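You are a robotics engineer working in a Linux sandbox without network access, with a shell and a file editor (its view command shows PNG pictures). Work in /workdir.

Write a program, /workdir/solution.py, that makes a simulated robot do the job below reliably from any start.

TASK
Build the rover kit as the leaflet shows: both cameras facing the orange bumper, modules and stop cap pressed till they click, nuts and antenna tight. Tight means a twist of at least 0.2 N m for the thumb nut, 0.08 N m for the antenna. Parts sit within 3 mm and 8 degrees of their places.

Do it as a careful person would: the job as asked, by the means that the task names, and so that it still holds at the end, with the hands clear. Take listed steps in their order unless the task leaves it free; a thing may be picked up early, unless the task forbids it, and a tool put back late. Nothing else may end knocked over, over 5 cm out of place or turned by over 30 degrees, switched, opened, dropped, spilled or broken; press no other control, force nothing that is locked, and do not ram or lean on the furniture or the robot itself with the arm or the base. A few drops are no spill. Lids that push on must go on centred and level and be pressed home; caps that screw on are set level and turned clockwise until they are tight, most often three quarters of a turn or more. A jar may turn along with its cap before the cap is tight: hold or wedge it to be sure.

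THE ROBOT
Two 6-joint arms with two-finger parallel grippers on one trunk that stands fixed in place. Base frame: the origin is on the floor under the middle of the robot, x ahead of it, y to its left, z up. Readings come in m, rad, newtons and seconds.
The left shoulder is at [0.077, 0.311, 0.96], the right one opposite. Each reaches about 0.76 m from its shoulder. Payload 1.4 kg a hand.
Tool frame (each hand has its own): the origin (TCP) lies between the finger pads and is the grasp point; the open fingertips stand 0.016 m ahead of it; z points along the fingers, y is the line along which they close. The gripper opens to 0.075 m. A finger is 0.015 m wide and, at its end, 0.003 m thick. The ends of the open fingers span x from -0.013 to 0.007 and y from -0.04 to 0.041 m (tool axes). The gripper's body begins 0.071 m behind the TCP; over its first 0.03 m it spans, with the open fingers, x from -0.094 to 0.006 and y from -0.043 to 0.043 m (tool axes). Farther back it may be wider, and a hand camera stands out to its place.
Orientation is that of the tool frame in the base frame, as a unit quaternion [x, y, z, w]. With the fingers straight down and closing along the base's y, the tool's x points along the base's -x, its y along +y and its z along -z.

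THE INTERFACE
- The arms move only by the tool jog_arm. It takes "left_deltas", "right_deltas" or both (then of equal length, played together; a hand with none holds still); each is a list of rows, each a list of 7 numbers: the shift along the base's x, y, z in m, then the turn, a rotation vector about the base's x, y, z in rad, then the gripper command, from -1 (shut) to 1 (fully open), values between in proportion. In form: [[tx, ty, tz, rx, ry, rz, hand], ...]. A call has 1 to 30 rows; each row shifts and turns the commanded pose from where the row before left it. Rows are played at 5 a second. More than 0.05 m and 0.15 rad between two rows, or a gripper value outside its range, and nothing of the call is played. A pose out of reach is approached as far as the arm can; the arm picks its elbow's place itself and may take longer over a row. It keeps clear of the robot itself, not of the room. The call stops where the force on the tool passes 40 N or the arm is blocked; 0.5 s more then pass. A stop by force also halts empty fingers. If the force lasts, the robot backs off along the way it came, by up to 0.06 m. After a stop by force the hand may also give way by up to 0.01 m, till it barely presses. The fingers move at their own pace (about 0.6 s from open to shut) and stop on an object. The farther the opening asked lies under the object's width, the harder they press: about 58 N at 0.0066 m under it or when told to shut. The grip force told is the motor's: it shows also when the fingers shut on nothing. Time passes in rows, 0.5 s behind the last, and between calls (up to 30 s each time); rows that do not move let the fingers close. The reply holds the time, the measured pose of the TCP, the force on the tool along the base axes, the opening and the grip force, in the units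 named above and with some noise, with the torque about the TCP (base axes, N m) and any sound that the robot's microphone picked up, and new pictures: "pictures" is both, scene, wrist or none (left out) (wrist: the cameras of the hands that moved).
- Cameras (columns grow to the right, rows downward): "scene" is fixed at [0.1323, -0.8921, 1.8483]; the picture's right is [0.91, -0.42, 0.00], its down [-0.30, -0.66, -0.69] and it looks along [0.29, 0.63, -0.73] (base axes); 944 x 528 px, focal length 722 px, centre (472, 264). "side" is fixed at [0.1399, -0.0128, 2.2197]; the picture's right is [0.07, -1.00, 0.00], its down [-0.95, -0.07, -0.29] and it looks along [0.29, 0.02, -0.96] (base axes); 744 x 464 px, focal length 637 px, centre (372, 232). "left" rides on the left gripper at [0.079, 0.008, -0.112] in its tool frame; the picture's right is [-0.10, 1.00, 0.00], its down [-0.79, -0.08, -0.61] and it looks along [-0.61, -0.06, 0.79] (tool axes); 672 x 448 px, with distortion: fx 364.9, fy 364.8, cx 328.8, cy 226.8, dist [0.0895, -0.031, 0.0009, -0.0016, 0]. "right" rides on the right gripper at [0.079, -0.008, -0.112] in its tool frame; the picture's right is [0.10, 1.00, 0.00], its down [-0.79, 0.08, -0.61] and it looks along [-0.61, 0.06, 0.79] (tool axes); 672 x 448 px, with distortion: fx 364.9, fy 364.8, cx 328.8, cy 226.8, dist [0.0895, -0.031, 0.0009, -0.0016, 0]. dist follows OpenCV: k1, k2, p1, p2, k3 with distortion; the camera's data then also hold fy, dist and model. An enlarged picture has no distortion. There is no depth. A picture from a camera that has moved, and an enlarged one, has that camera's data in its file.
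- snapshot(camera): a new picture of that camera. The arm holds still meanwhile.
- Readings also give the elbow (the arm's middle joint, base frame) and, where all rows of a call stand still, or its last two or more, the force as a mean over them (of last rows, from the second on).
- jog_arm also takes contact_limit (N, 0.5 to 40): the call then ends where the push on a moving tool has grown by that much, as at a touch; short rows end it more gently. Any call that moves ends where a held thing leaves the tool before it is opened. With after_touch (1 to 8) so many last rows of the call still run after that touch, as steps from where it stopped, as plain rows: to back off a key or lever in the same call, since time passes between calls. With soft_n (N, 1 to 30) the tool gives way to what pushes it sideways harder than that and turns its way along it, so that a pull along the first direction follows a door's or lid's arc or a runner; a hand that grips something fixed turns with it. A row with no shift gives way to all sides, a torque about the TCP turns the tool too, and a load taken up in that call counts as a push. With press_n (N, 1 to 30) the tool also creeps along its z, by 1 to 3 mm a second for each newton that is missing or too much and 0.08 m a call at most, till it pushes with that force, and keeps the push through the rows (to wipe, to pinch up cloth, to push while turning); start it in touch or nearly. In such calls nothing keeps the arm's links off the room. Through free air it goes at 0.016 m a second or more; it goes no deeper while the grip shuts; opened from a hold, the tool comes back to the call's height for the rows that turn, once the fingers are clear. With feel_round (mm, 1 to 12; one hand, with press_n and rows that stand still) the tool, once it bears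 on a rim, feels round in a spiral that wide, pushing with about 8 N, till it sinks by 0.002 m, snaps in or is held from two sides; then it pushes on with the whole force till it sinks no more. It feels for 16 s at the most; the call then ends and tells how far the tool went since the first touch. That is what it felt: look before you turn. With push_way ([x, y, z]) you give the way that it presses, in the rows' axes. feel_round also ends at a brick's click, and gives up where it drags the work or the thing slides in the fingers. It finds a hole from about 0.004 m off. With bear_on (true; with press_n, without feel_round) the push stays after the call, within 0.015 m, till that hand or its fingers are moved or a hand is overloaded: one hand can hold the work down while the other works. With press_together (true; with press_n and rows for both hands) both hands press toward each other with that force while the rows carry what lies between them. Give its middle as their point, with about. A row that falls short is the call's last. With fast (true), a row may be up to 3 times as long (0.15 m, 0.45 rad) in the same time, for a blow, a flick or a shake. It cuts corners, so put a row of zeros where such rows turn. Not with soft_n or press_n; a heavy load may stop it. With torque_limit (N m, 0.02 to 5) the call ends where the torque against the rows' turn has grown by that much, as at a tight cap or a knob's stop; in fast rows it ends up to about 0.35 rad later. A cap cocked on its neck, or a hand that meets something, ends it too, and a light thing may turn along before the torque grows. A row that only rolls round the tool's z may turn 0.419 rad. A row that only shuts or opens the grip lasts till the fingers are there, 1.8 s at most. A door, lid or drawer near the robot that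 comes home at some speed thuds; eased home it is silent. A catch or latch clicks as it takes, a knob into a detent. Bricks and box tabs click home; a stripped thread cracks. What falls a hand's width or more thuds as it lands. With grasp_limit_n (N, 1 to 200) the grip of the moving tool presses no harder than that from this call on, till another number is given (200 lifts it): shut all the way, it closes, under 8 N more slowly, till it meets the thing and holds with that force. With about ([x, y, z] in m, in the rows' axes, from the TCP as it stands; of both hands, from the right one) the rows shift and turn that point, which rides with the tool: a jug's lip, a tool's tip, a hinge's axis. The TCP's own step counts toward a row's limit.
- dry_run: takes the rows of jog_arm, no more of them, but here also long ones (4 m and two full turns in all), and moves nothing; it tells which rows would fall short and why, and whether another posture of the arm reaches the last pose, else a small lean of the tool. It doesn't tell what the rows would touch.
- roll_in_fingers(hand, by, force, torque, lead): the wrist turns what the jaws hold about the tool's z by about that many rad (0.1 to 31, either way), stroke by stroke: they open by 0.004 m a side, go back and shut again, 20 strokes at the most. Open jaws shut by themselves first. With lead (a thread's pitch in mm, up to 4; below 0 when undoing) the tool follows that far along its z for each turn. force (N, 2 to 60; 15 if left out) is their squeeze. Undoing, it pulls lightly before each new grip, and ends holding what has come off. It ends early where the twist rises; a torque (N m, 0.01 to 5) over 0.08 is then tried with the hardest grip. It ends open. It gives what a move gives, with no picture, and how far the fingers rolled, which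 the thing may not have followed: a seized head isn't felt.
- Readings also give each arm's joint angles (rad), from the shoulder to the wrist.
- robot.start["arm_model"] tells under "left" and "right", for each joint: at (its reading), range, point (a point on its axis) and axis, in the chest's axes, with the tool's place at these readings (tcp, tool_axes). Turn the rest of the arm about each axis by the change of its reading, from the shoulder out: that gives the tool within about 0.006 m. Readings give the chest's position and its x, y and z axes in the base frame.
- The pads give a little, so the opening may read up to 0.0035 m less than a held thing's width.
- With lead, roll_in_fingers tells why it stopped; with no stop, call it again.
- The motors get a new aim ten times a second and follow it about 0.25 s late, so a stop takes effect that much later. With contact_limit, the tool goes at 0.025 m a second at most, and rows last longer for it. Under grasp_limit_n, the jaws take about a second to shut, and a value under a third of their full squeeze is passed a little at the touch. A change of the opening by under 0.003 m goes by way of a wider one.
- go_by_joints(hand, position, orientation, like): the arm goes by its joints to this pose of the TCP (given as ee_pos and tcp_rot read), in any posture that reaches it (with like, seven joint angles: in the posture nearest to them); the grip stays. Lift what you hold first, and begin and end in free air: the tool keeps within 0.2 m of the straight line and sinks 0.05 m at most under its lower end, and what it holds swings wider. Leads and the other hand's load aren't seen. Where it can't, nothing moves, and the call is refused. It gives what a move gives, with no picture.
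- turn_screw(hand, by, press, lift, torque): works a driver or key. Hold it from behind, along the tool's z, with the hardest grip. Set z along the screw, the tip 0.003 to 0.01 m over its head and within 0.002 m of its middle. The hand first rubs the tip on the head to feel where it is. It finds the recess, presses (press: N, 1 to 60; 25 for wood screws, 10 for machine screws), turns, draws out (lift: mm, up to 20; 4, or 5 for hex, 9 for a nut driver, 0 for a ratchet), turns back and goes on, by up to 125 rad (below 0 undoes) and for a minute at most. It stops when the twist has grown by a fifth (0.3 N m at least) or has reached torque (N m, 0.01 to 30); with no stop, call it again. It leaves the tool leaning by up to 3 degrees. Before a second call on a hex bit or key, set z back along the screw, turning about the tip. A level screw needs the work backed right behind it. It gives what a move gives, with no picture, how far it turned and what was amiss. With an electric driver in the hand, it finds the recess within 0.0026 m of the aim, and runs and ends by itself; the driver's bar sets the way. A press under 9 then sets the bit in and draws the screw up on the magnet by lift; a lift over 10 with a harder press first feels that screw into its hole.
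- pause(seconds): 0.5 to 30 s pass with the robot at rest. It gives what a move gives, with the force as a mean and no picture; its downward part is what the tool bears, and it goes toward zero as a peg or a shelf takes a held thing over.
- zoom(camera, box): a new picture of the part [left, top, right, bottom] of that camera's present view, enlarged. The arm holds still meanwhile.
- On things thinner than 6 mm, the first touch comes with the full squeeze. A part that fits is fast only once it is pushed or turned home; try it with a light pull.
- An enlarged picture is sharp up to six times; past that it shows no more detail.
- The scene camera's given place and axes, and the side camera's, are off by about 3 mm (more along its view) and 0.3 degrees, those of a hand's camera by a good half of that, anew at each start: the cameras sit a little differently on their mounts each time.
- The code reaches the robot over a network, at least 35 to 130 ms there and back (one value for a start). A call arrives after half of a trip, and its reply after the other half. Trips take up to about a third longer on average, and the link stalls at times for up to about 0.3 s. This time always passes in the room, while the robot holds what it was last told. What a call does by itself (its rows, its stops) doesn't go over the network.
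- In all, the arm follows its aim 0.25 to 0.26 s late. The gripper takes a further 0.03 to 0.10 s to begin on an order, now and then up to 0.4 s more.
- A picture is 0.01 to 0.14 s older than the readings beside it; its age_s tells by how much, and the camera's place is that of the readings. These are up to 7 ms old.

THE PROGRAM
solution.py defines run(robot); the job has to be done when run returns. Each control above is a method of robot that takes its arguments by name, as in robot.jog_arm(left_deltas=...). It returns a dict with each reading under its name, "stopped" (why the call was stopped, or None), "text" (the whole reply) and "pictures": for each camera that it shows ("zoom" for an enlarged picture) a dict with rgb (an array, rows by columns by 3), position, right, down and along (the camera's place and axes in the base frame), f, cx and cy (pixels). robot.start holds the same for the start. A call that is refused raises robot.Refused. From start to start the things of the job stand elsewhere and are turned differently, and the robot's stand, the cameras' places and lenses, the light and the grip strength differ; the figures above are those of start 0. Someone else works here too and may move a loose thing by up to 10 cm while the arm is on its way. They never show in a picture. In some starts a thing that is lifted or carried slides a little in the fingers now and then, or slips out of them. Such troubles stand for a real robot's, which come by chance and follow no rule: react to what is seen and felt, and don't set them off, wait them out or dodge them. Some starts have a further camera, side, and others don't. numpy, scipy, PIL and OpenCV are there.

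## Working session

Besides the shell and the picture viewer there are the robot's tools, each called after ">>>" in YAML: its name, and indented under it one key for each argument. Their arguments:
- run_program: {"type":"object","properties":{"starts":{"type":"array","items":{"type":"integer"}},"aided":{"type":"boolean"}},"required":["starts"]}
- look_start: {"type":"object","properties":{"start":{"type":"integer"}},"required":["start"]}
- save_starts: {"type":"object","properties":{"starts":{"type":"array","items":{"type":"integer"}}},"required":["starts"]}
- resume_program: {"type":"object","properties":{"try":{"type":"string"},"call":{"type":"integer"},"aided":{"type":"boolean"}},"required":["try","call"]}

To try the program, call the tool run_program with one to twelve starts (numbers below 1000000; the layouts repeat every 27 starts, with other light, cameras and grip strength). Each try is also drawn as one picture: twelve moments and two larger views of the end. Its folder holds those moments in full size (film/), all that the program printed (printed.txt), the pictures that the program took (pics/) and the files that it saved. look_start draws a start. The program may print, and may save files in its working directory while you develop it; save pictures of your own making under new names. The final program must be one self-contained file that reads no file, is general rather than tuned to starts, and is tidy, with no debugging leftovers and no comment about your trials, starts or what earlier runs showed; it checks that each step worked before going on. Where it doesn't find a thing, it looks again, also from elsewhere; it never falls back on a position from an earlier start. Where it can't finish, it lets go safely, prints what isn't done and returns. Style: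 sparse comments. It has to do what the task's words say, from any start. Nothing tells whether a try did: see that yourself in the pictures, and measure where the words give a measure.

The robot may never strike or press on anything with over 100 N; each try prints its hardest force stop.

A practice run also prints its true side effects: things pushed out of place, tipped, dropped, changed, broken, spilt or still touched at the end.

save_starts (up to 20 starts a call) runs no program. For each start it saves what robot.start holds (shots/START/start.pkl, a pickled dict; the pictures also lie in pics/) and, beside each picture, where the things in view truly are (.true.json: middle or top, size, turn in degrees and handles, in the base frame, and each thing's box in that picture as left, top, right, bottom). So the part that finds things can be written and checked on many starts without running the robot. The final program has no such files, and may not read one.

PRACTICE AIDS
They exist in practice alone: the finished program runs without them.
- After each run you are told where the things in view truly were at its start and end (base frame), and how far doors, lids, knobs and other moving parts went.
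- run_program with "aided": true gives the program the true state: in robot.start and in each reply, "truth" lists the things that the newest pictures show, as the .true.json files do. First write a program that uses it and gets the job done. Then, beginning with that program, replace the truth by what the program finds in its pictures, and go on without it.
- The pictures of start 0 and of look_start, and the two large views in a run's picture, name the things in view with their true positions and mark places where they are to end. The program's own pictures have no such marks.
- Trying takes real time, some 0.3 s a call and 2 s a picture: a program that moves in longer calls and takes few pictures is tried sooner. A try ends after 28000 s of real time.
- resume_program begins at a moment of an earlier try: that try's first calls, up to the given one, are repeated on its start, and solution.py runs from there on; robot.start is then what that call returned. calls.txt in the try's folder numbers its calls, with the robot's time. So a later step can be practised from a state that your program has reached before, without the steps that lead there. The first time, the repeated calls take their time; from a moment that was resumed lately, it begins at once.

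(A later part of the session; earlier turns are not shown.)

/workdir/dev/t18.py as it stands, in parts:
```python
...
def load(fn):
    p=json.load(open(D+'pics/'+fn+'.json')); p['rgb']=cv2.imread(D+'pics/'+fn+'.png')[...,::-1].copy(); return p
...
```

```bash
cd /workdir; cat dev/sc.py dev/lk.py dev/mk.sh dev/rs.sh dev/ms.sh dev/mockall.sh; echo; cat dev/tail.py; cat dev/stop.py dev/e12.py; ls runs | tail -14; ls runs/024_start27 runs/024_start27/film
```

```text
import sys,re
def steps(fn):
    cur=None;d={}
    for l in open(fn):
        if '==== checkpoint' in l: cur=l.split('checkpoint ')[1].strip(); d[cur]=[]
        elif cur: d[cur].append(l)
    return d
def brief(lines):
    o=[]
    for l in lines:
        if 'ARC' in l: o.append(l.split(' ',1)[1].strip())
        elif 'track' in l:
            m=re.search(r'moved (\S+) (\S+).*off (\S+) (\S+) (\S+)',l)
            if m: o.append(m.group(5))
        elif '>>' in l: o.append('S'+(re.search(r'row (\d+)',l).group(1) if 'row' in l else l.strip())+('T' if 'torque' in l else 'B'))
        elif 'grip w' in l: o.append('G')
        elif 'push' in l: o.append('(%s M%s)'%(l.split()[11],re.search(r'M \[(.*?)\]',l).group(1).split(', ')[2]))
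    return o
if __name__=='__main__':
  for d in sys.argv[2:]:
    for k,v in steps(d+'/printed.txt').items():
        if sys.argv[1] in k and any('SCREW' in l for l in v):
            i=[n for n,l in enumerate(v) if 'SCREW' in l][0]
            o=brief(v[i:]); print(d[-7:],k,len(o),'stops',sum(x[0]=='S' for x in o),'|',' '.join(o[-19:]))
exec(open('/workdir/dev/t21.py').read().split("if __name__")[0])
from PIL import Image
def picfile(d,n):
    calls=[int(l.split()[0]) for l in open(d+'/calls.txt') if l.split()[-1]=='zoom']
    files=sorted(glob.glob(d+'/pics/*_zoom.png'),key=lambda f:int(os.path.basename(f).split('_')[0]))
    return files[calls.index(n)]
def loadpic(d,n):
    f=picfile(d,n); p=json.load(open(f[:-3]+'json')); p['rgb']=np.array(Image.open(f).convert('RGB')); return p
def ck(d,tag):
    s=int(d.split('start')[1].strip('/'))
    n=[int(l.split('/')[0]) for l in open(d+'/printed.txt') if '==== checkpoint '+tag in l][0]
    return loadck(d+'/ck_%04d.pkl'%n,s)[0]
#!/bin/bash
cd /workdir; cat src/[a-y]_*.py dev/tail.py "${@/#/dev/}" > solution.py; python3 -m py_compile solution.py; date
#!/bin/bash
for d in "$@"; do echo "######## $d"; grep -vE "^[0-9]+/[0-9]+ +(track|[lr] move|[lr] grip|PART|calibrate|offsets|confirm|base off|wall|ARC|route|spot)|^ *$|torque|> SCREW|> LEVEL|> SET_DOWN" $d/printed.txt | cut -c1-120 | sed -E 's/^[0-9]+\/[0-9]+ +//; s/ [0-9.]+s$//; s/PLAN [a-z ]+ ([01]\.[0-9]+).*/\1/; s/==== checkpoint ([0-9]+) (...).*/| \1\2/; s/ELBOW (-?[0-9]+) .*/e\1/; s/>> [a-z_]+ \[.heard: (.*).\]/*\1*/' | tr '\n' ' '; echo; done
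#!/bin/bash
for s in "$@"; do echo "######## $s"; grep -E "====|PLAN|ARC|> |ELBOW|FAIL|CRASH|Error|reach|REACH|way|not " /tmp/mock_$s.txt | grep -v "checkpoint\|>>" | cut -c1-100 | sed -E 's/^[0-9]+\/[0-9]+ +//; s/ [0-9.]+s$//; s/PLAN [a-z ]+ ([01])/\1/; s/==== ([0-9]+) (...).*/| \1\2/; s/ELBOW (-?[0-9]+) .*\/(.*)/e\1(\2)/; s/left/l/; s/right/r/; s/ tilt / t/; s/ head / h/' | tr '\n' ' '; echo; done
#!/bin/bash
# mockall.sh starts...
cd /workdir; cat src/[a-y]_*.py dev/tail.py dev/stop.py dev/e12.py > /tmp/mock_src.py
export OMP_NUM_THREADS=1 OPENBLAS_NUM_THREADS=1 SRC=/tmp/mock_src.py
echo "$@" | tr ' ' '\n' | xargs -P 2 -I{} sh -c 'python3 dev/mock.py {} > /tmp/mock_{}.txt 2>&1'


# ======== development helpers
import sys, traceback, pickle, time, base64, zlib
np.set_printoptions(precision=1,suppress=True,linewidth=200)
DBG=dict(calls=0,n=0,log=[],t=0,quiet=False)
def draw(view,edges,gamma=0.7):
    im=(255*(view.rgb/255.)**gamma).astype(np.uint8)
    for e in edges:
        if e.view is not view or not len(e): continue
        for uv,w in zip(e.place(),e.support()):
            cv2.circle(im,tuple(int(x) for x in uv*16),12,(0,255,255) if w>0.4 else (255,0,255),-1,cv2.LINE_AA,4)
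    return im
def mm(d): return ' '.join('%.1f'%x for x in np.r_[d[:3]/MM,d[3:]/DEG])
def say(*a): print('%d/%.0f'%(DBG['calls'],DBG['t']),*a)
_fit=fit
def fit(belief,views,bodies,scene,*a,**k):
    edges=_fit(belief,views,bodies,scene,*a,**k); DBG['edges']=edges; DBG.setdefault('fits',[]).append(([draw(v,edges) for v in views],views,edges,[support(edges,b) for b in bodies],list(bodies),support(edges)[0]))
    return edges
def save_fit(part=None,share=None):
    fits=DBG.pop('fits',[])
    if not fits: return ''
    ims,views,edges,sup,bodies,whole=fits[-1] if part is None else min(fits,key=lambda f:abs(min(f[3][f[4].index(part)][0],f[5]+0.25)-share))
    for im,v in zip(ims,views):
        if v.frame.parent is not None: im=im[::-1,::-1]
        cv2.imwrite('v%04d.jpg'%v.number,im[...,::-1],[cv2.IMWRITE_JPEG_QUALITY,85])
    return 'v%s x%d all %.2f '%([v.number for v in views],len(fits),whole)+' '.join('%s %.2f/%d'%(b.name[:5],*s) for b,s in zip(bodies,sup) if s[1]>12 and (b is part or b.name=='base' or s[0]<0.5))
class Spy:
    def __init__(s,robot): s.robot=robot; s.start=robot.start; s.Refused=robot.Refused
    def __getattr__(s,name):
        def call(**k):
            t0=time.time(); r=getattr(s.robot,name)(**k); W=DBG.setdefault('wall',{}); W[name]=W.get(name,0)+time.time()-t0; DBG['calls']+=1; DBG['t']=r.get('time',DBG['t'])
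            if name!='zoom': DBG['reply']=r
            extra=[l for l in r.get('text','').split('\n') if l.startswith('heard') or (name!='zoom' and l and l.split(':')[0] not in r and not l.startswith('stops so far'))]
            if extra or r.get('stopped'): say('   >>',name,extra,r.get('stopped') or '')
            return r
        return call
def wrap_method(cls,name,before=None,after=None):
    f=getattr(cls,name)
    def g(self,*a,**k):
        x=before(self,*a,**k) if before else None
        r=f(self,*a,**k)
        if after: after(self,r,x,*a,**k)
        return r
    setattr(cls,name,g)
def _number(self,r,x,*a): r.number=DBG['calls']
wrap_method(Rig,'picture',after=_number)
def _track(self,r,x,hands,part,*a,**k):
    s=DBG.get('seat'); say('  track',save_fit(part,r),'| moved',mm(gap(x,part.T)),*(('deck %.1f'%(rotvec(self.loose_deck(part).local[:3,:3])[0]/DEG),) if self.loose_deck(part) else ()),*(('| off',mm(gap(s.T,part.T))) if s is not None and np.linalg.norm(gap(s.T,part.T)[:2])<0.03 else ()))
wrap_method(Finder,'track',lambda self,hands,part,*a,**k:(DBG.pop('fits',0),part.T)[1],_track)
wrap_method(Finder,'spot',after=lambda self,r,x,part,places,hand=None:say('  spot',part.name,hand and hand.side,r))
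def _confirm(self,r,x,part,camera,*a):
    fits=DBG.pop('fits',[]); t=[]
    for ims,views,edges,sup,bodies,whole in fits:
        v=views[0]; sh=support(edges) if False else (sum(a*b for a,b in sup)/max(1,sum(b for a,b in sup)),sum(b for a,b in sup)); t.append((sh[0],v.number,sh[1],ims[0]))
    for n in {x[1] for x in t}: cv2.imwrite('v%04d.jpg'%n,max((x for x in t if x[1]==n),key=lambda x:x[0])[3][...,::-1],[cv2.IMWRITE_JPEG_QUALITY,85])
    say('  confirm',part.name,camera,r,'at %.0f %.0f %.0f yaw %.0f |'%(*(part.T[:3,3]*1000),yaw_of(part.T)/DEG),' '.join('v%d:%.2f/%d'%(x[1],x[0],x[2]) for x in t))
wrap_method(Finder,'confirm',lambda *a:DBG.pop('fits',0),_confirm)
def _cal(self,r,x,hand):
    for ims,views,edges,sup,bodies,whole in DBG.pop('fits',[]):
        cv2.imwrite('v%04d.jpg'%views[0].number,ims[0][::-1,::-1,::-1]); say('  calibrate',hand.side,'v%d'%views[0].number,' '.join('%s %.2f/%d'%(b.name[:5],*s) for b,s in zip(bodies,sup) if s[1]>25))
    say('  offsets',hand.flange.offsets/DEG)
wrap_method(Finder,'calibrate',lambda *a:DBG.pop('fits',0),_cal)
def _survey(self,r,x):
    for b in self.parts: say('PART',b.name,'%.1f %.1f %.1f %.1f'%(*(b.T[:3,3]*1000),yaw_of(b.T)/DEG))
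wrap_method(Finder,'survey',after=_survey)
wrap_method(Planner,'arc',after=lambda self,r,x,hand,part,T:say('ARC',hand.side,len(r),*(('%.0f..%.0f tilt %.0f'%(heading_of(r[0])/DEG,heading_of(r[-1])/DEG,tilt_of(r[0])),) if r else ())))
for _n in ('relay','drag','tap','level','screw','find','set_down','recover','review'): wrap_method(Worker,_n,(lambda n:lambda self,*a,**k:say('>',n.upper()))(_n))
wrap_method(Builder,'shift_base',after=lambda self,r,x,goal,low:say('base off',mm(gap(goal,self.named('base').T)),'at',mm(np.r_[goal[:3,3],0,0,0])[:-18]))
def _follow(self,r,x,hand,path,push=None,**k):
    F=None if push is None else np.broadcast_to(push,(len(path),6))[-1]
    DBG['log'].append(dict(side=hand.side,q0=x[0],order0=x[1],q=hand.q,order=hand.order,lead=hand.lead,push=F,held=hand.held and hand.held.name,n=len(path),ok=r,offset=x[2],aimed=hand.aimed))
    if not DBG['quiet']: say('   ',hand.side[0],'move n',len(path),'err',mm(gap(path[-1],hand.T)),*(() if push is None else ('push',F[:3],'F',DBG['reply'][hand.side+'_contact_force'],'M',DBG['reply'][hand.side+'_moment'])),'w %.1f e %.0f'%(hand.width*1000,hand.q[2]/DEG))
    DBG.setdefault('elbow',[]).append((hand.q[2]/DEG,hand.side[0],sys._getframe(2).f_code.co_name+'/'+sys._getframe(3).f_code.co_name))
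wrap_method(Rig,'follow',lambda self,hand,*a,**k:(hand.q,hand.order,hand.offset),_follow)
wrap_method(Rig,'grip',after=lambda self,r,x,hand,*a,**k:say('   ',hand.side[0],'grip w %.1f'%(hand.width*1000),DBG['reply'][hand.side+'_finger_force']))
def tilt_of(T): return np.arccos(-T[2,2])/DEG
wrap_method(Planner,'plan',lambda *a,**k:time.process_time(),lambda self,r,x,part,*a,**k:sys._getframe(2).f_code.co_name=='fetch' and say('PLAN',part.name,'%.2f'%r[0],*((r[1].side,'tilt %.0f head %.0f'%(tilt_of(r[2]),heading_of(r[2])/DEG)) if r[1] else ()),'%.1fs'%(time.process_time()-x)))
def _carry(self,hand,part,seat,*a): DBG['seat']=seat
wrap_method(Worker,'carry',_carry)
wrap_method(Rig,'route',lambda *a:time.process_time(),lambda self,r,x,hand,goal,width,margin:(r is None or time.process_time()-x>4) and say('    route',hand.side,margin,r and len(r),'%.1fs'%(time.process_time()-x)))
def known_world(rig,W,side=1.0):
    M=kit_models()
    for n,T in W:
        b=Body(n,M[n],np.array(T)); rig.parts.append(b); rig.belief.loosen(b,spread(side,0.05,0.02,0 if n in ROUND else 0.7))
        if 'deck' in n:
            b=Body('bars',M['bars'],shifted(np.array(T),-0.016*UP)); rig.parts.append(b)
def part(rig,n,i=0): return [b for b in rig.parts if b.name==n][i]
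def state(rig,h,tag=''):
    r=DBG['reply']; s=h.side
    say(tag,'tool',mm(np.r_[h.T[:3,3],0,0,0])[:-12],'F',r[s+'_contact_force'],'M',r[s+'_moment'],'w',r[s+'_grip_width'],r[s+'_finger_force'],'lead',mm(gap(forward(h.q)[0],h.order)),r['stopped'])
# checkpoints
import io, types
def _reg():
    return {k:v for k,v in globals().items() if isinstance(v,type) and v.__module__==__name__}
class _P(pickle.Pickler):
    def persistent_id(s,o):
        if isinstance(o,type) and o.__name__ in _reg() and _reg()[o.__name__] is o: return ('class',o.__name__)
        if isinstance(o,Model): return ('model',s.names.get(id(o)))
        if isinstance(o,Spy): return ('robot',0)
class _U(pickle.Unpickler):
    def persistent_load(s,p): return {'class':lambda n:_reg()[n],'model':lambda n:s.M.get(n) or gripper_model(0.075),'robot':lambda n:s.robot}[p[0]](p[1])
def checkpoint(rig,tag):
    f=io.BytesIO(); p=_P(f,4); p.names={id(m):n for n,m in rig.models.items()}
    p.dump((rig.__dict__,DBG['calls'],tag))
    open('ck_%04d.pkl'%DBG['calls'],'wb').write(zlib.compress(f.getvalue())); say('==== checkpoint',tag)
    pickle.dump(DBG['log'],open('log.pkl','wb'))
def restore(cls,robot,text):
    u=_U(io.BytesIO(zlib.decompress(base64.b85decode(text)))); u.M=kit_models(); u.robot=robot
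    d,DBG['calls'],tag=u.load(); rig=cls.__new__(cls); rig.__dict__.update(d)
    for h in rig.hands: h.tool.model=gripper_model(round(h.width,3))
    return rig,tag
T0=time.time(); GUARD=20000
def script(robot,stages,cls=None):
    cls=cls or Worker; robot=Spy(robot); names=[n for n,_ in stages]
    if 'CK' in globals(): rig,tag=restore(cls,robot,CK); stages=stages[names.index(tag):]
    else: rig=cls(robot)
    try:
        for n,f in stages:
            if DBG['calls']: checkpoint(rig,n)
            DBG['seat']=None; DBG['elbow']=[]
            if time.time()-T0>GUARD and n[0].isdigit(): say('TIME GUARD'); continue
            try: f(rig); DBG['elbow'] and say('ELBOW %.0f %s %s'%min(DBG['elbow']))
            except Failed as e:
                if not n[0].isdigit() or int(n.split()[0])<15 or any(h.held for h in rig.hands): raise
                say('FAILED (going on)',e)
    except Failed as e: say('FAILED',e)
    except Exception: say('CRASH',traceback.format_exc())
    finally: pickle.dump(DBG['log'],open('log.pkl','wb')); say('wall',{k:round(v) for k,v in DBG.get('wall',{}).items()},'cpu %.0f'%time.process_time()); print(' '*1500)

STOP_AT=None
def run(robot):
    names=[n for n,_ in Builder.steps(None and 0 or type('X',(),{'survey':0})())]
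    stages=[('%d %s'%(i,n),(lambda i:lambda rig:list(rig.steps())[i][1]())(i)) for i,n in enumerate(names)]
    script(robot,stages[:STOP_AT]+[('finish',lambda rig:rig.finish()),('end',lambda rig:0)],Builder)
023_start8
023_start9
024_start27
024_start28
024_start29
024_start3
024_start31
024_start32
024_start33
024_start35
024_start36
024_start37
024_start39
024_start41
runs/024_start27:
calls.txt
ck_0038.pkl
ck_0055.pkl
ck_0084.pkl
ck_0119.pkl
ck_0150.pkl
ck_0179.pkl
ck_0208.pkl
ck_0236.pkl
ck_0282.pkl
ck_0319.pkl
ck_0392.pkl
ck_0421.pkl
ck_0451.pkl
ck_0479.pkl
ck_0505.pkl
ck_0651.pkl
ck_0814.pkl
ck_0906.pkl
ck_0945.pkl
ck_0976.pkl
ck_1086.pkl
ck_1110.pkl
ck_1112.pkl
film
film.png
log.pkl
pics
printed.txt
solution.py
v0007.jpg
v0008.jpg
v0009.jpg
v0010.jpg
v0011.jpg
v0012.jpg
v0013.jpg
v0014.jpg
v0015.jpg
v0016.jpg
v0017.jpg
v0018.jpg
v0019.jpg
v0020.jpg
v0021.jpg
v0022.jpg
v0023.jpg
v0024.jpg
v0025.jpg
v0026.jpg
v0029.jpg
v0032.jpg
v0035.jpg
v0038.jpg
v0041.jpg
v0045.jpg
v0054.jpg
v0055.jpg
v0058.jpg
v0070.jpg
v0071.jpg
v0074.jpg
v0075.jpg
v0083.jpg
v0084.jpg
v0088.jpg
v0097.jpg
v0098.jpg
v0101.jpg
v0102.jpg
v0107.jpg
v0108.jpg
v0111.jpg
v0112.jpg
v0118.jpg
v0119.jpg
v0123.jpg
v0133.jpg
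v0134.jpg
v0137.jpg
v0138.jpg
v0149.jpg
v0150.jpg
v0154.jpg
v0162.jpg
v0163.jpg
v0166.jpg
v0167.jpg
v0178.jpg
v0179.jpg
v0183.jpg
v0191.jpg
v0192.jpg
v0195.jpg
v0196.jpg
v0207.jpg
v0208.jpg
v0211.jpg
v0219.jpg
v0220.jpg
v0223.jpg
v0224.jpg
v0235.jpg
v0236.jpg
v0239.jpg
v0248.jpg
v0249.jpg
v0252.jpg
v0253.jpg
v0258.jpg
v0259.jpg
v0266.jpg
v0267.jpg
v0274.jpg
v0282.jpg
v0285.jpg
v0289.jpg
v0298.jpg
v0299.jpg
v0302.jpg
v0306.jpg
v0318.jpg
v0319.jpg
v0322.jpg
v0329.jpg
v0332.jpg
v0339.jpg
v0342.jpg
v0349.jpg
v0352.jpg
v0364.jpg
v0365.jpg
v0368.jpg
v0379.jpg
v0380.jpg
v0383.jpg
v0384.jpg
v0391.jpg
v0392.jpg
v0395.jpg
v0404.jpg
v0405.jpg
v0408.jpg
v0409.jpg
v0420.jpg
v0421.jpg
v0424.jpg
v0435.jpg
v0436.jpg
v0439.jpg
v0440.jpg
v0450.jpg
v0451.jpg
v0455.jpg
v0463.jpg
v0464.jpg
v0467.jpg
v0468.jpg
v0478.jpg
v0479.jpg
v0482.jpg
v0492.jpg
v0493.jpg
v0496.jpg
v0497.jpg
v0504.jpg
v0505.jpg
v0508.jpg
v0518.jpg
v0519.jpg
v0528.jpg
v0536.jpg
v0537.jpg
v0540.jpg
v0541.jpg
v0546.jpg
v0547.jpg
v0552.jpg
v0556.jpg
v0563.jpg
v0570.jpg
v0577.jpg
v0584.jpg
v0591.jpg
v0598.jpg
v0605.jpg
v0612.jpg
v0619.jpg
v0626.jpg
v0633.jpg
v0640.jpg
v0646.jpg
v0654.jpg
v0663.jpg
v0664.jpg
v0667.jpg
v0668.jpg
v0673.jpg
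v0674.jpg
v0679.jpg
v0683.jpg
v0689.jpg
v0695.jpg
v0701.jpg
v0707.jpg
v0713.jpg
v0719.jpg
v0725.jpg
v0731.jpg
v0737.jpg
v0743.jpg
v0749.jpg
v0756.jpg
v0762.jpg
v0769.jpg
v0775.jpg
v0781.jpg
v0787.jpg
v0795.jpg
v0800.jpg
v0805.jpg
v0810.jpg
v0817.jpg
v0826.jpg
v0827.jpg
v0830.jpg
v0831.jpg
v0836.jpg
v0837.jpg
v0841.jpg
v0845.jpg
v0851.jpg
v0857.jpg
v0863.jpg
v0870.jpg
v0876.jpg
v0883.jpg
v0889.jpg
v0895.jpg
v0902.jpg
v0909.jpg
v0918.jpg
v0919.jpg
v0922.jpg
v0923.jpg
v0933.jpg
v0934.jpg
v0945.jpg
v0948.jpg
v0959.jpg
v0960.jpg
v0963.jpg
v0964.jpg
v0975.jpg
v0976.jpg
v0980.jpg
v0989.jpg
v0990.jpg
v0993.jpg
v0994.jpg
v0999.jpg
v1000.jpg
v1005.jpg
v1009.jpg
v1016.jpg
v1023.jpg
v1030.jpg
v1037.jpg
v1044.jpg
v1051.jpg
v1058.jpg
v1065.jpg
v1072.jpg
v1081.jpg
v1089.jpg
v1097.jpg
v1098.jpg
v1101.jpg
v1102.jpg
v1109.jpg
v1110.jpg

runs/024_start27/film:
00_0s.png
01_52s.png
02_115s.png
03_230s.png
04_369s.png
05_595s.png
06_870s.png
07_1080s.png
08_1331s.png
09_1729s.png
10_2156s.png
11_2625s.png
```

```bash
cd /workdir; cat dev/t40.py dev/t42.py; cat dev/mock.py
```

```text
# planner table: t40.py yaw1 yaw2 names layouts...
import sys,json,pickle,glob
exec(''.join(open(f).read() for f in sorted(glob.glob('/workdir/src/[a-y]_*.py'))))
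WS=json.load(open('/workdir/dev/worlds.json'))
def world(N):
    class R: start=pickle.load(open(f'/workdir/shots/{N}/start.pkl','rb'))
    rig=Builder(R()); rig.models=kit_models(); W=list(WS[str(N)])
    if not any(n=='stop cap' for n,_ in W): W.append(('stop cap',flat(0.53,-0.21,BENCH)))
    for n,T in W:
        p=rig.add(n,np.array(T))
        for small,x in RACK if n=='rack' else []: rig.add(small,flat(x*MM,0,8*MM),p)
        if 'deck' in n: rig.add('bars',shifted(p.T,-0.016*UP))
    return rig
def goal_for(rig,yaw):
    base=rig.named('base'); others=[b for b in rig.parts if base not in b.chain()]
    goals=[flat(x,y,BENCH,yaw*DEG) for x in np.arange(0.56,0.7,0.003) for y in (0.04,0.03,0.05)]
    return next((T for T in goals if clearance([Body('',base.model,T)],others,0.012)>0.011),flat(*base.T[:3,3],yaw*DEG))
ORDER=[('driver',0),('battery',0),('short spacer',2),('short spacer',1),('short spacer',0),('plywood deck',0),('stereo camera',0),None,('computer',0),('long spacer',2),('long spacer',1),('long spacer',0),('top deck',0),('nut',2),('nut',1),('nut',0),('stop cap',0),('lidar',0),('antenna',0),('mast',0)]
def table(N,y1,y2,names):
    rig=world(N); base=rig.named('base'); base.local=goal_for(rig,y1); out=['%2d x%.0f'%(N,base.T[0,3]*1000)]
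    for it in ORDER:
        if it is None: base.local=goal_for(rig,y2); continue
        name,i=it; seat,entry=rig.seat(name,i); part=next(b for b in rig.parts if b.name==name and base not in b.chain())
        if any(name.startswith(n) for n in names):
            s,e=(Frame(shifted(seat.local,0.012*UP),seat.parent),entry-0.012) if 'spacer' in name else (seat,entry)
            ease,hand,G,w=rig.plan(part,s.T,e+0.008)
            if hand:
                hold=inv(G)@part.T; H=rig.stance(hand,part,hold,s.T,e+0.008,w+3*MM,-9)[1]
                out.append('%s %.2f %s t%.0f e%.0f/%.0f'%(name[:3],ease,hand.side[0],np.arccos(-G[2,2])/DEG,hand.joints(G)[0][2]/DEG,hand.joints(shifted(H,e*UP))[0][2]/DEG))
            else: out.append('%s --- %s'%(name[:3],' '*13))
        part.parent,part.local=seat.parent,seat.local
    print(' | '.join(out),flush=True)
if __name__=='__main__':
    for N in sys.argv[4:]: table(int(N),float(sys.argv[1]),float(sys.argv[2]),sys.argv[3].split(','))
exec(open('/workdir/dev/t40.py').read().split("if __name__")[0])
np.set_printoptions(precision=1,suppress=True,linewidth=200)
def setup(N,upto,y1=-115,y2=-28):
    rig=world(N); base=rig.named('base'); base.local=goal_for(rig,y1)
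    for it in ORDER:
        if it is None: base.local=goal_for(rig,y2); continue
        name,i=it; seat,entry=rig.seat(name,i); part=next(b for b in rig.parts if b.name==name and base not in b.chain())
        if it==upto: return rig,part,seat,entry
        part.parent,part.local=seat.parent,seat.local
def put(hand,T,w=None):
    hand.moved(hand.joints(T)[0]); hand.play=0; hand.moved(hand.q)
    if w is not None: hand.width=w; hand.tool.model=gripper_model(round(w,3))
if __name__=='__main__':
    rig,part,seat,entry=setup(10,('top deck',0))
    ease,hand,G,w=rig.plan(part,seat.T,entry+0.008); put(hand,G,w); rig.belief.attach(part,hand.tool); hand.held=part; put(hand,shifted(G,0.028*UP)); put(rig.left,rig.rest(rig.left))
    H=rig.stance(hand,part,part.local,seat.T,entry+0.008,w+3*MM,-9)[1]
    goal=shifted(H,(entry+0.02)*UP)
    for z in (0,0.02,0.04,0.065,0.09): print(z,hand.joints(shifted(H,z*UP))[0]/DEG,hand.joints(shifted(H,z*UP))[1],rig.room(hand,shifted(H,z*UP)))
    for up in (0,0.025,0.05,0.09,0.14,0.2):
        A=shifted(hand.T,up*UP); print(up,hand.joints(A)[0]/DEG,' '.join('%.2f/%.0f'%(hand.joints(T)[1],rig.room(hand,T)*1000) for T in [between(A,goal,s) for s in np.linspace(0,1,11)]))
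    print(rig.route(hand,goal,w,0.018))
import sys,pickle,os,time
import numpy as np
src=open(os.environ.get('SRC','/workdir/solution.py')).read()
os.makedirs('/tmp/mock',exist_ok=True); os.chdir('/tmp/mock')
exec(compile(src,'/workdir/solution.py','exec'))
STOP={}
wrap_method(Worker,'pick',lambda self,hand,part,G,width:STOP.update({hand.side:width}))
import json
N=int(sys.argv[1]); SKIP=int(sys.argv[2]) if len(sys.argv)>2 else 0
def _track(self,cameras,part,*a,**k):
    for c in cameras: self.picture(c,part.T[:3,3],0.2)
    if part.name in THREADS and part.parent is not None and not self.holder(part) and DBG.get('screwing'): part.put(DBG['screwing'].T)
    return 0.8
Finder.track=_track
Finder.review=lambda self:0
wrap_method(Worker,'screw',lambda self,part,seat:DBG.update(screwing=seat),lambda *a:DBG.update(screwing=None))
def _sv(self):
    self.models=kit_models(); W=json.load(open('/workdir/dev/worlds.json'))[str(N)]
    if not any(n=='stop cap' for n,_ in W): W.append(('stop cap',flat(0.53,-0.21,BENCH)))
    for n,T in W:
        p=self.add(n,np.array(T))
        for small,x in RACK if n=='rack' else []: self.add(small,flat(x*MM,0,8*MM),p)
        if 'deck' in n: self.add('bars',shifted(p.T,-0.016*UP))
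    self.stand_aside()
Finder.survey=_sv
STIFFNESS=STIFFNESS*1e6; FRICTION=FRICTION*0
Worker.wiggle=lambda self,hand,goal,*a:self.move(hand,shifted(goal,-0.003*UP))
wrap_method(Worker,'press',lambda self,*a:setattr(self,'clicked',os.environ.get('TAP') is None))
_ck=checkpoint
def checkpoint(rig,tag):
    say('====',tag)
    if int(tag.split()[0])>=15 if tag[0].isdigit() else 0:
        os.makedirs(f'/tmp/mock/{N}',exist_ok=True); os.chdir(f'/tmp/mock/{N}'); _ck(rig,tag); os.rename('ck_%04d.pkl'%DBG['calls'],tag.split()[0]+'.pkl'); pickle.dump((rig.robot.robot.T,rig.robot.robot.w),open(tag.split()[0]+'.rob','wb'))
wrap_method(Worker,'lean_on',lambda self,hand,G,force:force==2 and setattr(self,'clicked',True))
DBG['quiet']=True
class Mock:
    class Refused(Exception): pass
    def __init__(s,n):
        s.start=pickle.load(open(f'/workdir/shots/{n}/start.pkl','rb')); s.t=0; s.calls=0; s.pics=0
        s.T={h:pose(s.start[h+'_ee_pos'],Rotation.from_quat(s.start[h+'_tcp_rot']).as_matrix()) for h in('left','right')}
        s.mount={h:inv(s.T[h])@camera_pose(s.start['pictures'][h]) for h in s.T}; s.w={h:0.075 for h in s.T}
    def reply(s):
        r=dict(stopped=None,time=round(s.t,1),text='',pictures={}); s.calls+=1
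        for h,T in s.T.items():
            g=1 if h=='left' else -1
            q=inverse(shifted(T,-np.array([0.06,0.3*g,0.96]))); m=min((q-LOWEST).min(),(HIGHEST-q).min())
            if m<0: print('OUT OF REACH',h,q,m)
            q=q*(-g,1,1,1,g,-g)+(0,0,np.pi/2,0,np.pi/2,0)
            r.update({h+'_ee_pos':list(T[:3,3]),h+'_tcp_rot':list(Rotation.from_matrix(T[:3,:3]).as_quat()),h+'_joint angles':list(np.insert(q,2,0)),h+'_grip_width':s.w[h],h+'_contact_force':[0,0,0],h+'_moment':[0,0,0],h+'_finger_force':0})
        return r
    def jog_arm(s,**k):
        if k.get('press_n'): return dict(s.reply(),text='heard: snap')
        if k.get('torque_limit') and 'grasp_limit_n' not in k: return dict(s.reply(),stopped='torque')
        for h in s.T:
            rows=k.get(h+'_deltas',[]); assert len(rows)<=30
            for r in rows:
                assert np.linalg.norm(r[:3])<=0.05 and np.linalg.norm(r[3:6])<=0.15
                s.T[h]=pose(s.T[h][:3,3]+r[:3],turn(r[3:6])@s.T[h][:3,:3]); s.w[h]=max((r[6]+1)/2*0.075,STOP.get(h,0.008) if r[6]<-0.99 else 0)
        s.t+=0.5+0.2*max(len(k.get(h+'_deltas',[])) for h in s.T)
        r=s.reply()
        
        return r
    def pause(s,seconds): s.t+=seconds; return s.reply()
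    def zoom(s,camera,box):
        p=dict(s.start['pictures'][camera]); s.pics+=1
        H,W=p['rgb'].shape[:2]; assert 0<=box[0]<box[2]<=W and 0<=box[1]<box[3]<=H,box
        if camera in s.T:
            C=s.T[camera]@s.mount[camera]; p.update(position=C[:3,3],right=C[:3,0],down=C[:3,1],along=C[:3,2])
        k=W/(box[2]-box[0]); p.update(f=p['f']*k,cx=(p['cx']-box[0])*k,cy=(p['cy']-box[1])*k,rgb=p['rgb']*0+128); p.pop('dist',0)
        return dict(pictures={'zoom':p},stopped=None,text='')
if __name__=='__main__':
    STOP_AT=None; m=Mock(N)
    if SKIP: CK=base64.b85encode(open(f'/tmp/mock/{N}/{SKIP}.pkl','rb').read()).decode(); m.T,m.w=pickle.load(open(f'/tmp/mock/{N}/{SKIP}.rob','rb'))
    t=time.time(); run(m); print('sim',m.t,'calls',m.calls,'pics',m.pics,'cpu',time.time()-t)
```

```bash
cd /workdir; python3 dev/sc.py nut runs/024_start*; python3 dev/sc.py antenna runs/024_start*
```

```text
start27 15 nut 24 stops 2 | 5.9 5.3 4.8 4.1 3.6 2.9 2.3 1.7 0.9 0.3 -0.0 G S18T (25.3 M0.01) -0.1 G S3T (55.1 M0.01) G
start27 16 nut 42 stops 4 | G (1.2 M0.14) -0.2 G S14T (31.8 M0.07) -0.3 G S14T (31.2 M0.07) -0.3 G S3T (54.6 M-0.05) -0.3 G S3T (54.9 M-0.07) G
start27 17 nut 20 stops 2 | ARC right 16 98..-22 tilt 64 7.6 7.5 6.7 5.8 4.9 3.9 3.0 2.1 1.1 0.2 G S18T (24.4 M0.03) 0.1 G S3T (54.7 M0.1) G
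start28 15 nut 24 stops 2 | 6.2 5.4 4.8 4.3 3.7 3.0 2.3 1.7 1.1 0.5 -0.0 G S28T (2.2 M-0.03) -0.2 G S6T (47.6 M-0.05) G
start28 16 nut 30 stops 2 | 3.5 3.2 2.8 2.3 1.8 1.4 0.9 0.5 0.1 G (0.5 M0.09) G S26T (7.9 M-0.03) -0.2 G S3T (54.3 M0.06) G
start28 17 nut 20 stops 2 | ARC right 16 101..-19 tilt 68 7.5 7.4 6.6 5.7 4.7 3.9 2.9 2.0 1.2 0.1 G S18T (26.3 M0.0) 0.1 G S3T (55.5 M0.01) G
_start3 15 nut 24 stops 2 | 6.1 5.5 4.8 4.3 3.6 3.0 2.4 1.8 1.2 0.5 -0.1 G S20T (18.7 M-0.03) -0.1 G S3T (54.5 M0.08) G
_start3 16 nut 39 stops 2 | 1.6 1.3 0.9 0.6 0.3 0.0 G (0.5 M0.04) G (1.0 M0.11) -0.2 G S21T (18.7 M-0.06) -0.3 G S3T (54.2 M0.26) G
_start3 17 nut 21 stops 3 | 7.5 7.5 6.6 5.6 4.6 3.6 2.7 1.7 0.8 S24T 0.1 G S10T (42.1 M0.08) -0.1 G S7T (48.4 M0.03) G
start31 15 nut 24 stops 2 | 5.9 5.3 4.7 4.1 3.4 2.9 2.3 1.7 1.0 0.4 -0.1 G S12T (35.4 M0.16) -0.1 G S3T (54.8 M-0.01) G
start31 16 nut 46 stops 6 | S14T (31.5 M-0.02) -0.2 G S14T (31.1 M0.0) -0.3 G S16T (28.3 M-0.04) -0.2 G S3T (55.0 M-0.01) -0.2 G S3T (53.9 M0.02) G
start31 17 nut 20 stops 2 | ARC right 16 98..-22 tilt 68 7.6 7.3 6.5 5.7 4.7 3.7 2.8 1.8 1.0 0.0 G S13T (33.7 M-0.06) -0.2 G S3T (54.3 M-0.01) G
start33 15 nut 24 stops 2 | 6.1 5.4 4.7 4.1 3.5 2.9 2.2 1.7 1.0 0.4 -0.1 G S14T (32.7 M0.04) -0.2 G S3T (54.9 M-0.05) G
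start33 16 nut 30 stops 2 | 3.4 3.0 2.5 2.0 1.6 1.1 0.8 0.3 -0.1 G (1.8 M0.2) G S6T (47.1 M0.07) -0.3 G S7T (46.8 M-0.1) G
start33 17 nut 21 stops 3 | 7.5 7.6 6.7 5.7 4.7 3.8 2.8 1.9 1.0 S22T 0.6 G S10T (40.7 M0.03) 0.5 G S3T (54.3 M-0.02) G
start35 15 nut 30 stops 2 | 2.8 2.3 1.7 1.2 0.6 -0.0 G (0.5 M0.02) G (1.2 M0.3) -0.3 G S9T (40.5 M-0.04) -0.3 G S11T (38.0 M-0.09) G
start35 16 nut 37 stops 2 | 2.4 2.1 1.8 1.4 1.1 0.8 0.5 0.2 -0.1 G (1.2 M0.14) G S24T (12.5 M-0.01) -0.3 G S10T (39.3 M-0.02) G
start35 17 nut 20 stops 2 | ARC right 16 96..-24 tilt 68 7.5 7.4 6.5 5.6 4.7 3.7 2.8 1.9 0.9 0.1 G S12T (38.9 M0.11) -0.0 G S11T (37.7 M-0.02) G
start36 15 nut 29 stops 2 | 3.8 3.3 2.8 2.4 1.9 1.4 0.9 0.4 -0.1 G (1.2 M0.12) G S7T (45.5 M0.05) -0.1 G S3T (53.9 M-0.06) G
start36 16 nut 37 stops 2 | 1.7 1.3 1.0 0.6 0.3 -0.1 G (0.3 M0.05) G (1.4 M0.19) -0.3 G S10T (41.4 M-0.04) -0.3 G S10T (39.4 M0.01) G
start36 17 nut 20 stops 2 | ARC right 16 96..-24 tilt 68 7.3 7.3 6.4 5.5 4.6 3.6 2.7 1.8 0.8 -0.1 G S12T (35.5 M0.03) -0.2 G S3T (55.8 M0.01) G
start37 15 nut 30 stops 2 | 3.1 2.5 1.9 1.2 0.7 0.2 G (0.8 M0.05) G (1.1 M0.13) -0.2 G S10T (39.5 M0.01) -0.1 G S7T (46.4 M-0.22) G
start37 16 nut 35 stops 2 | 1.3 0.9 0.5 0.1 G (0.2 M0.06) G (0.6 M0.07) -0.3 G (1.3 M0.21) G S3T (53.0 M-0.11) -0.4 G S3T (53.9 M-0.02) G
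start37 17 nut 20 stops 2 | ARC right 16 98..-22 tilt 68 7.6 7.5 6.7 5.7 4.8 3.9 2.9 2.0 1.0 0.1 G S22T (16.2 M-0.1) -0.0 G S3T (54.7 M-0.09) G
start39 15 nut 24 stops 2 | 5.9 5.2 4.6 4.0 3.4 2.7 2.1 1.6 0.9 0.2 -0.4 G S18T (24.1 M0.0) -0.5 G S3T (54.9 M0.06) G
start39 16 nut 29 stops 2 | 3.9 3.4 3.0 2.4 1.9 1.5 0.9 0.5 -0.0 G (0.9 M0.13) G S22T (17.6 M0.01) -0.1 G S3T (54.8 M0.05) G
start39 17 nut 21 stops 3 | 7.5 7.5 6.5 5.6 4.7 3.6 2.6 1.8 0.8 S18T 0.0 G S8T (42.2 M-0.03) -0.0 G S3T (55.1 M-0.03) G
start41 15 nut 30 stops 2 | 2.9 2.3 1.8 1.1 0.7 0.2 G (0.7 M0.05) G (0.8 M0.15) -0.2 G S15T (28.8 M-0.04) -0.2 G S3T (54.1 M-0.09) G
start41 16 nut 39 stops 2 | 1.5 1.2 0.9 0.6 0.3 -0.1 G (0.9 M0.09) G (0.5 M0.1) -0.3 G S19T (13.8 M-0.02) -0.4 G S3T (46.6 M0.02) G
start41 17 nut 20 stops 2 | ARC right 15 93..-19 tilt 64 7.4 7.3 6.6 5.7 4.8 4.0 3.0 2.0 1.0 0.1 G S20T (19.0 M0.03) -0.1 G S4T (51.9 M0.0) G
start27 20 antenna 23 stops 2 | 2.5 2.2 1.8 1.6 1.3 1.0 0.6 0.3 0.1 G (-0.1 M-0.02) G S9T (39.9 M-0.09) -0.3 G S4T (51.3 M0.07) G
start28 20 antenna 26 stops 2 | 1.0 0.8 0.4 0.1 G (0.1 M0.04) G (0.1 M0.03) G (0.9 M0.12) -0.2 G S7T (29.9 M-0.12) -0.2 G S3T (37.8 M-0.08) G
_start3 20 antenna 27 stops 2 | 1.3 0.9 0.7 0.2 G (-0.0 M0.07) G (0.4 M0.06) 0.0 G (0.3 M0.06) G S8T (44.8 M-0.08) -0.1 G S5T (49.4 M-0.07) G
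start31 20 antenna 27 stops 2 | 1.5 1.1 1.0 0.7 0.4 0.2 G (0.7 M0.02) G (0.7 M0.03) -0.1 G S21T (9.4 M-0.02) -0.1 G S3T (47.2 M-0.11) G
start33 20 antenna 23 stops 2 | 2.5 2.2 1.9 1.6 1.2 1.0 0.6 0.3 0.0 G (0.2 M0.08) G S8T (43.8 M-0.08) -0.1 G S3T (51.7 M-0.08) G
start35 20 antenna 21 stops 3 | 2.8 2.7 2.2 1.8 1.5 1.2 0.9 0.6 0.3 S8T -0.0 G S3T (36.4 M-0.05) -0.1 G S4T (34.4 M-0.03) G
start36 20 antenna 32 stops 2 | (0.5 M0.02) G (0.2 M0.01) -0.2 G (0.4 M0.09) G (0.5 M0.04) G (0.7 M0.02) -0.5 G S8T (26.0 M-0.04) -0.7 G S3T (39.4 M-0.05) G
start37 20 antenna 21 stops 3 | 2.8 2.5 2.2 1.9 1.6 1.3 0.9 0.4 0.2 S7T -0.1 G S3T (36.0 M-0.11) -0.1 G S3T (37.4 M-0.08) G
start39 20 antenna 21 stops 2 | 2.7 2.4 1.9 1.7 1.2 0.7 0.7 0.3 0.0 G (0.6 M0.15) G S4T (51.3 M-0.05) -0.2 G S4T (50.1 M0.01) G
start41 20 antenna 26 stops 2 | 1.1 0.8 0.5 0.2 G (0.4 M0.06) G (0.5 M0.03) G (0.6 M0.07) -0.0 G S8T (28.4 M-0.13) -0.2 G S3T (38.5 M-0.11) G
```

```bash
cd /workdir; grep -v "move n" runs/024_start29/printed.txt | cut -c1-220 | head -80; echo; grep -v "move n" runs/024_start32/printed.txt | cut -c1-220 | sed -n 40,110p
```

```text
7/8   confirm base scene True at 664 39 740 yaw -79 | v7:0.71/685 v7:0.51/741 v7:0.49/711
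8/8   confirm plywood deck scene True at 691 270 756 yaw -89 | v8:0.79/528
9/8   confirm top deck scene True at 669 -188 756 yaw -90 | v9:0.72/333
10/8   confirm rack scene True at 471 30 740 yaw -83 | v10:0.76/581
11/8   confirm computer scene True at 678 437 740 yaw -85 | v11:0.85/140
12/8   confirm battery scene True at 530 344 740 yaw -96 | v12:0.71/123
14/8   confirm driver scene True at 450 292 740 yaw 128 | v13:0.26/49 v13:0.40/61 v13:0.30/57 v13:0.38/63 v14:0.24/106 v14:0.47/80 v14:0.87/94
15/8   confirm stereo camera scene True at 490 -246 740 yaw -85 | v15:0.65/188 v15:0.53/268
16/8   confirm lidar scene True at 676 -342 740 yaw -90 | v16:0.82/155
17/8   confirm stop cap scene True at 514 -221 740 yaw -90 | v17:0.84/46
18/8   confirm nut scene True at 488 -374 740 yaw -90 | v18:0.84/57
19/8   confirm nut scene True at 437 -320 740 yaw -90 | v19:0.84/58
20/8   confirm nut scene True at 524 -318 740 yaw -90 | v20:0.83/46
26/32   calibrate left v23 base 0.70/264 plywo 0.76/223 top d 0.72/42 rack 0.69/109 short 0.85/39 short 0.85/38 short 0.85/38 long  0.75/38 compu 0.78/36 batte 0.81/71 drive 0.85/38
26/32   calibrate left v26 base 0.74/441 top d 0.74/104 rack 0.40/87 long  0.67/50 long  0.67/37 long  0.69/30 anten 0.84/45 mast 0.68/53 lidar 0.80/35
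26/32   offsets [ 0.2  0.2 -0.1  1.5 -2.5 -1.9]
32/45   calibrate right v29 base 0.68/280 top d 0.76/188 rack 0.68/121 long  0.71/32 anten 0.87/71 mast 0.63/85 stere 0.09/143 lidar 0.87/43 nut 0.80/36 nut 0.78/31
32/45   calibrate right v29 base 0.68/269 top d 0.77/191 rack 0.70/120 long  0.74/32 anten 0.87/71 mast 0.62/86 stere 0.09/142 lidar 0.87/40 nut 0.82/36 nut 0.78/31
32/45   calibrate right v29 base 0.68/266 top d 0.76/191 rack 0.69/119 long  0.74/32 anten 0.87/71 mast 0.63/86 stere 0.09/143 lidar 0.85/40 nut 0.82/36 nut 0.78/31
32/45   calibrate right v32 base 0.75/517 plywo 0.74/115 top d 0.71/91 rack 0.72/47 short 0.86/27 short 0.82/33 short 0.84/26 compu 0.76/27 batte 0.84/43
32/45   offsets [-0.5  0.1  0.1  1.8  0.7 -0.1]
32/45 PART base 659.6 42.7 740.1 -79.1
32/45 PART plywood deck 687.3 273.2 756.0 -88.9
32/45 PART top deck 664.0 -184.2 756.0 -90.2
32/45 PART rack 467.7 33.8 739.9 -83.5
32/45 PART short spacer 449.8 192.8 747.8 -83.5
32/45 PART short spacer 454.7 148.1 747.8 -83.5
32/45 PART short spacer 459.8 103.4 747.8 -83.5
32/45 PART long spacer 464.9 58.8 747.8 -83.5
32/45 PART long spacer 470.0 14.3 747.9 -83.5
32/45 PART long spacer 475.1 -30.1 747.9 -83.5
32/45 PART antenna 480.0 -74.8 747.9 -83.5
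32/45 PART mast 486.1 -127.2 747.9 -83.7
32/45 PART computer 675.3 440.5 740.0 -85.0
32/45 PART battery 527.5 346.9 739.9 -95.9
32/45 PART driver 447.8 293.9 740.1 127.9
32/45 PART stereo camera 490.4 -244.1 740.0 -85.0
32/45 PART lidar 677.8 -341.5 740.0 -90.0
32/45 PART stop cap 514.7 -221.7 740.0 -90.0
32/45 PART nut 489.7 -376.2 740.0 -90.0
32/45 PART nut 438.9 -322.7 740.0 -90.0
32/45 PART nut 525.2 -321.7 740.0 -90.0
32/45 PART bars 687.3 273.2 740.0 -88.9
32/45 PART bars 664.0 -184.2 740.0 -90.2
32/45 ==== checkpoint 1 base
35/63   track v[35] x1 all 0.68 base 0.70/538 rack 0.43/40 stere 0.21/15 | moved 0.0 -0.1 0.0 -0.0 -0.0 -0.1
39/70   track v[39] x1 all 0.75 base 0.73/521 | moved 0.5 0.4 0.0 -0.0 -0.0 -0.1
52/86   track v[51, 52] x1 all 0.73 base 0.71/1199 stere 0.27/14 | moved 1.6 -1.6 0.0 -0.0 -0.0 1.6
52/86 base off -0.6 -1.8 0.0 -0.0 -0.0 2.4 at 602.0 50.0
52/86 ELBOW -29 r move/shift_base
52/86 ==== checkpoint 2 driver
52/86 PLAN driver 0.10 0.4s
52/86 > DRAG
52/86 > RELAY
the driver is out of reach
52/86 PLAN driver 0.10 0.5s
52/86 > DRAG
52/86 > RELAY
the driver is out of reach
52/86 PLAN driver 0.10 0.6s
52/86 > DRAG
52/86 > RELAY
the driver is out of reach
52/86 PLAN driver 0.10 0.6s
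52/86 > DRAG
52/86 > RELAY
the driver is out of reach
52/86 PLAN driver 0.10 0.5s
52/86 > DRAG
52/86 > RELAY
the driver is out of reach
52/86 PLAN driver 0.10 0.5s
52/86 > DRAG
52/86 > RELAY
the driver is out of reach
52/86 FAILED the driver could not be fitted
52/86 wall {'jog_arm': 53, 'pause': 11, 'zoom': 52} cpu 239
                                                                                                                                                                                                                            

32/45 PART stop cap 499.8 -207.7 740.0 -90.0
32/45 PART nut 533.6 -316.2 740.0 -90.0
32/45 PART nut 553.2 -366.4 740.0 -90.0
32/45 PART nut 481.9 -354.3 740.0 -90.0
32/45 PART bars 667.0 257.2 740.0 -86.3
32/45 PART bars 671.2 -186.4 740.0 -95.1
32/45 ==== checkpoint 1 base
35/62   track v[35] x1 all 0.70 base 0.71/529 rack 0.41/37 | moved -0.4 0.1 0.0 -0.0 -0.0 0.0
39/68   track v[39] x3 all 0.72 base 0.74/508 rack 0.35/53 | moved 0.3 -0.9 0.0 0.0 -0.0 0.1
52/86   track v[51, 52] x4 all 0.60 base 0.68/1142 short 0.30/17 long  0.43/35 anten 0.22/81 mast 0.27/137 batte 0.42/16 stop  0.39/17 nut 0.41/22 nut 0.44/19 | moved 0.3 -0.5 0.1 -0.0 -0.0 1.2
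52/86 base off -7.1 -1.8 0.1 -0.0 -0.0 -0.6 at 608.0 40.0
52/86 ELBOW -28 r move/shift_base
52/86 ==== checkpoint 2 driver
52/86 PLAN driver 0.10 0.6s
52/86 > DRAG
55/104   track v[55] x4 all 0.63 drive 0.57/84 | moved 16.6 3.2 0.0 0.0 -0.0 0.7
the driver is not where it was
55/104 > RECOVER
58/117 > REVIEW
63/118   track v[63] x4 all 0.72 drive 0.65/44 | moved -14.0 -3.9 -6.9 0.6 -0.9 -0.2
63/118   spot driver None True
63/118 PLAN driver 0.10 0.3s
63/118 > DRAG
66/131   track v[66] x4 all 0.48 drive 0.34/70 | moved 0.0 0.0 0.0 0.0 0.0 0.0
the driver is not where it was
66/131 > RECOVER
67/136 > REVIEW
72/137   track v[72] x4 all 0.48 drive 0.15/89 | moved 0.0 0.0 0.0 0.0 0.0 0.0
73/137   track v[73] x4 all 0.63 base 0.73/682 top d 0.30/49 drive 0.00/82 | moved 0.0 0.0 0.0 0.0 0.0 0.0
74/137   track v[74] x4 all 0.53 drive 0.00/43 | moved 0.0 0.0 0.0 0.0 0.0 0.0
74/137   spot driver None False
77/152   track v[77] x4 all 0.33 drive 0.10/77 | moved 0.0 0.0 0.0 0.0 0.0 0.0
80/160   track v[80] x4 all 0.46 base 0.63/214 top d 0.25/30 drive 0.11/86 | moved 0.0 0.0 0.0 0.0 0.0 0.0
83/169   track v[83] x4 all 0.35 drive 0.20/111 | moved 0.0 0.0 0.0 0.0 0.0 0.0
83/169   spot driver left False
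83/169 > FIND
85/169   confirm driver scene False at 517 427 733 yaw -169 | v85:0.01/40
89/175   confirm driver left True at 583 435 740 yaw 101 | v89:0.45/102 v89:0.15/83 v89:0.86/55
89/175 PLAN driver 0.10 0.4s
89/175 > DRAG
89/175 > RELAY
the driver is out of reach
89/175 PLAN driver 0.10 0.4s
89/175 > DRAG
89/175 > RELAY
the driver is out of reach
89/175 PLAN driver 0.10 0.2s
89/175 > DRAG
89/175 > RELAY
the driver is out of reach
89/175 PLAN driver 0.10 0.2s
89/175 > DRAG
89/175 > RELAY
the driver is out of reach
89/175 FAILED the driver could not be fitted
89/175 wall {'jog_arm': 96, 'pause': 19, 'zoom': 94} cpu 178
                                                                                                                                                                                                                            
```

```bash
cd /workdir; grep -v "move n" runs/024_start32/printed.txt | cut -c1-220 | sed -n 1,40p; python3 - <<'E'
import json,glob
for s in list(range(17))+list(range(27,44)):
    f=glob.glob(f'shots/{s}/**/*scene*.true.json',recursive=True)
    if not f: continue
    d=json.load(open(f[0]))
    L=d if isinstance(d,list) else d.get('things',d)
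    o=[]
    for t in L:
        n=t.get('name')
        if any(k in n for k in ('driver','battery','computer','stereo','base')): o.append('%s %s %s'%(n[-8:],[round(x*1000) for x in (t.get('middle') or t.get('top'))[:2]],t.get('turn_deg',t.get('turn'))))
    print(s,' | '.join(o))
E
```

```text
7/8   confirm base scene True at 657 36 740 yaw -84 | v7:0.75/694 v7:0.56/698 v7:0.59/692
8/8   confirm plywood deck scene True at 669 256 756 yaw -86 | v8:0.81/617
9/8   confirm top deck scene True at 673 -188 756 yaw -95 | v9:0.68/466
10/8   confirm rack scene True at 472 62 740 yaw -84 | v10:0.74/559
11/8   confirm computer scene True at 737 424 740 yaw -112 | v11:0.80/143
12/8   confirm battery scene True at 526 331 740 yaw -82 | v12:0.76/116
14/8   confirm driver scene True at 516 427 740 yaw -169 | v13:0.18/78 v14:0.65/44
15/8   confirm stereo camera scene True at 448 -210 740 yaw -101 | v15:0.77/228 v15:0.72/132
16/8   confirm lidar scene True at 656 -343 740 yaw -90 | v16:0.84/176
17/8   confirm stop cap scene True at 501 -208 740 yaw -90 | v17:0.82/50
18/8   confirm nut scene True at 535 -316 740 yaw -90 | v18:0.79/58
19/8   confirm nut scene True at 554 -366 740 yaw -90 | v19:0.76/60
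20/8   confirm nut scene True at 483 -354 740 yaw -90 | v20:0.78/59
26/29   calibrate left v23 base 0.71/266 plywo 0.76/252 top d 0.64/48 rack 0.71/126 short 0.83/37 short 0.84/39 short 0.85/38 long  0.75/47 batte 0.81/72 drive 0.43/62
26/29   calibrate left v26 base 0.72/449 top d 0.74/92 rack 0.38/83 long  0.74/30 long  0.74/40 long  0.60/33 anten 0.86/47 mast 0.64/52 stere 0.67/55 lidar 0.71/36
26/29   calibrate left v26 base 0.72/445 top d 0.72/92 rack 0.39/83 long  0.74/30 long  0.74/40 long  0.60/33 anten 0.86/47 mast 0.63/52 stere 0.66/55 lidar 0.71/36
26/29   calibrate left v26 base 0.72/445 top d 0.72/93 rack 0.39/83 long  0.74/30 long  0.74/40 long  0.60/33 anten 0.86/47 mast 0.63/52 stere 0.67/55 lidar 0.71/36
26/29   offsets [0.1 0.1 0.1 1.4 0.3 2.4]
32/45   calibrate right v29 base 0.42/217 top d 0.13/168 rack 0.34/108 anten 0.49/62 mast 0.53/87 stere 0.11/145 lidar 0.14/32 nut 0.09/30 nut 0.07/30 nut 0.08/37
32/45   calibrate right v29 base 0.70/216 top d 0.78/169 rack 0.63/111 anten 0.87/61 mast 0.64/86 stere 0.76/162 lidar 0.85/36 nut 0.85/29 nut 0.82/30 nut 0.81/35
32/45   calibrate right v32 base 0.70/453 plywo 0.80/127 rack 0.67/110 long  0.79/26 long  0.77/31 long  0.73/27 anten 0.85/39 mast 0.77/44
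32/45   offsets [ 0.5  1.2 -1.3  9.9  3.  -0.9]
32/45 PART base 654.0 37.2 740.1 -84.2
32/45 PART plywood deck 667.0 257.2 756.0 -86.3
32/45 PART top deck 671.2 -186.4 756.0 -95.1
32/45 PART rack 470.2 63.1 739.9 -84.5
32/45 PART short spacer 455.0 222.5 747.9 -84.5
32/45 PART short spacer 459.3 177.7 747.9 -84.5
32/45 PART short spacer 463.6 132.9 747.9 -84.5
32/45 PART long spacer 467.8 88.2 747.9 -84.5
32/45 PART long spacer 472.1 43.6 747.9 -84.5
32/45 PART long spacer 476.5 -1.3 747.9 -84.5
32/45 PART antenna 480.8 -46.0 747.9 -84.5
32/45 PART mast 485.9 -98.7 747.9 -84.7
32/45 PART computer 736.3 424.8 740.0 -111.9
32/45 PART battery 525.6 332.1 740.0 -81.9
32/45 PART driver 514.7 428.2 740.0 -169.3
32/45 PART stereo camera 446.1 -208.5 740.0 -100.7
32/45 PART lidar 654.8 -342.4 740.0 -90.0
32/45 PART stop cap 499.8 -207.7 740.0 -90.0Traceback (most recent call last):
  File "<stdin>", line 10, in <module>
TypeError: 'NoneType' object is not subscriptable
```

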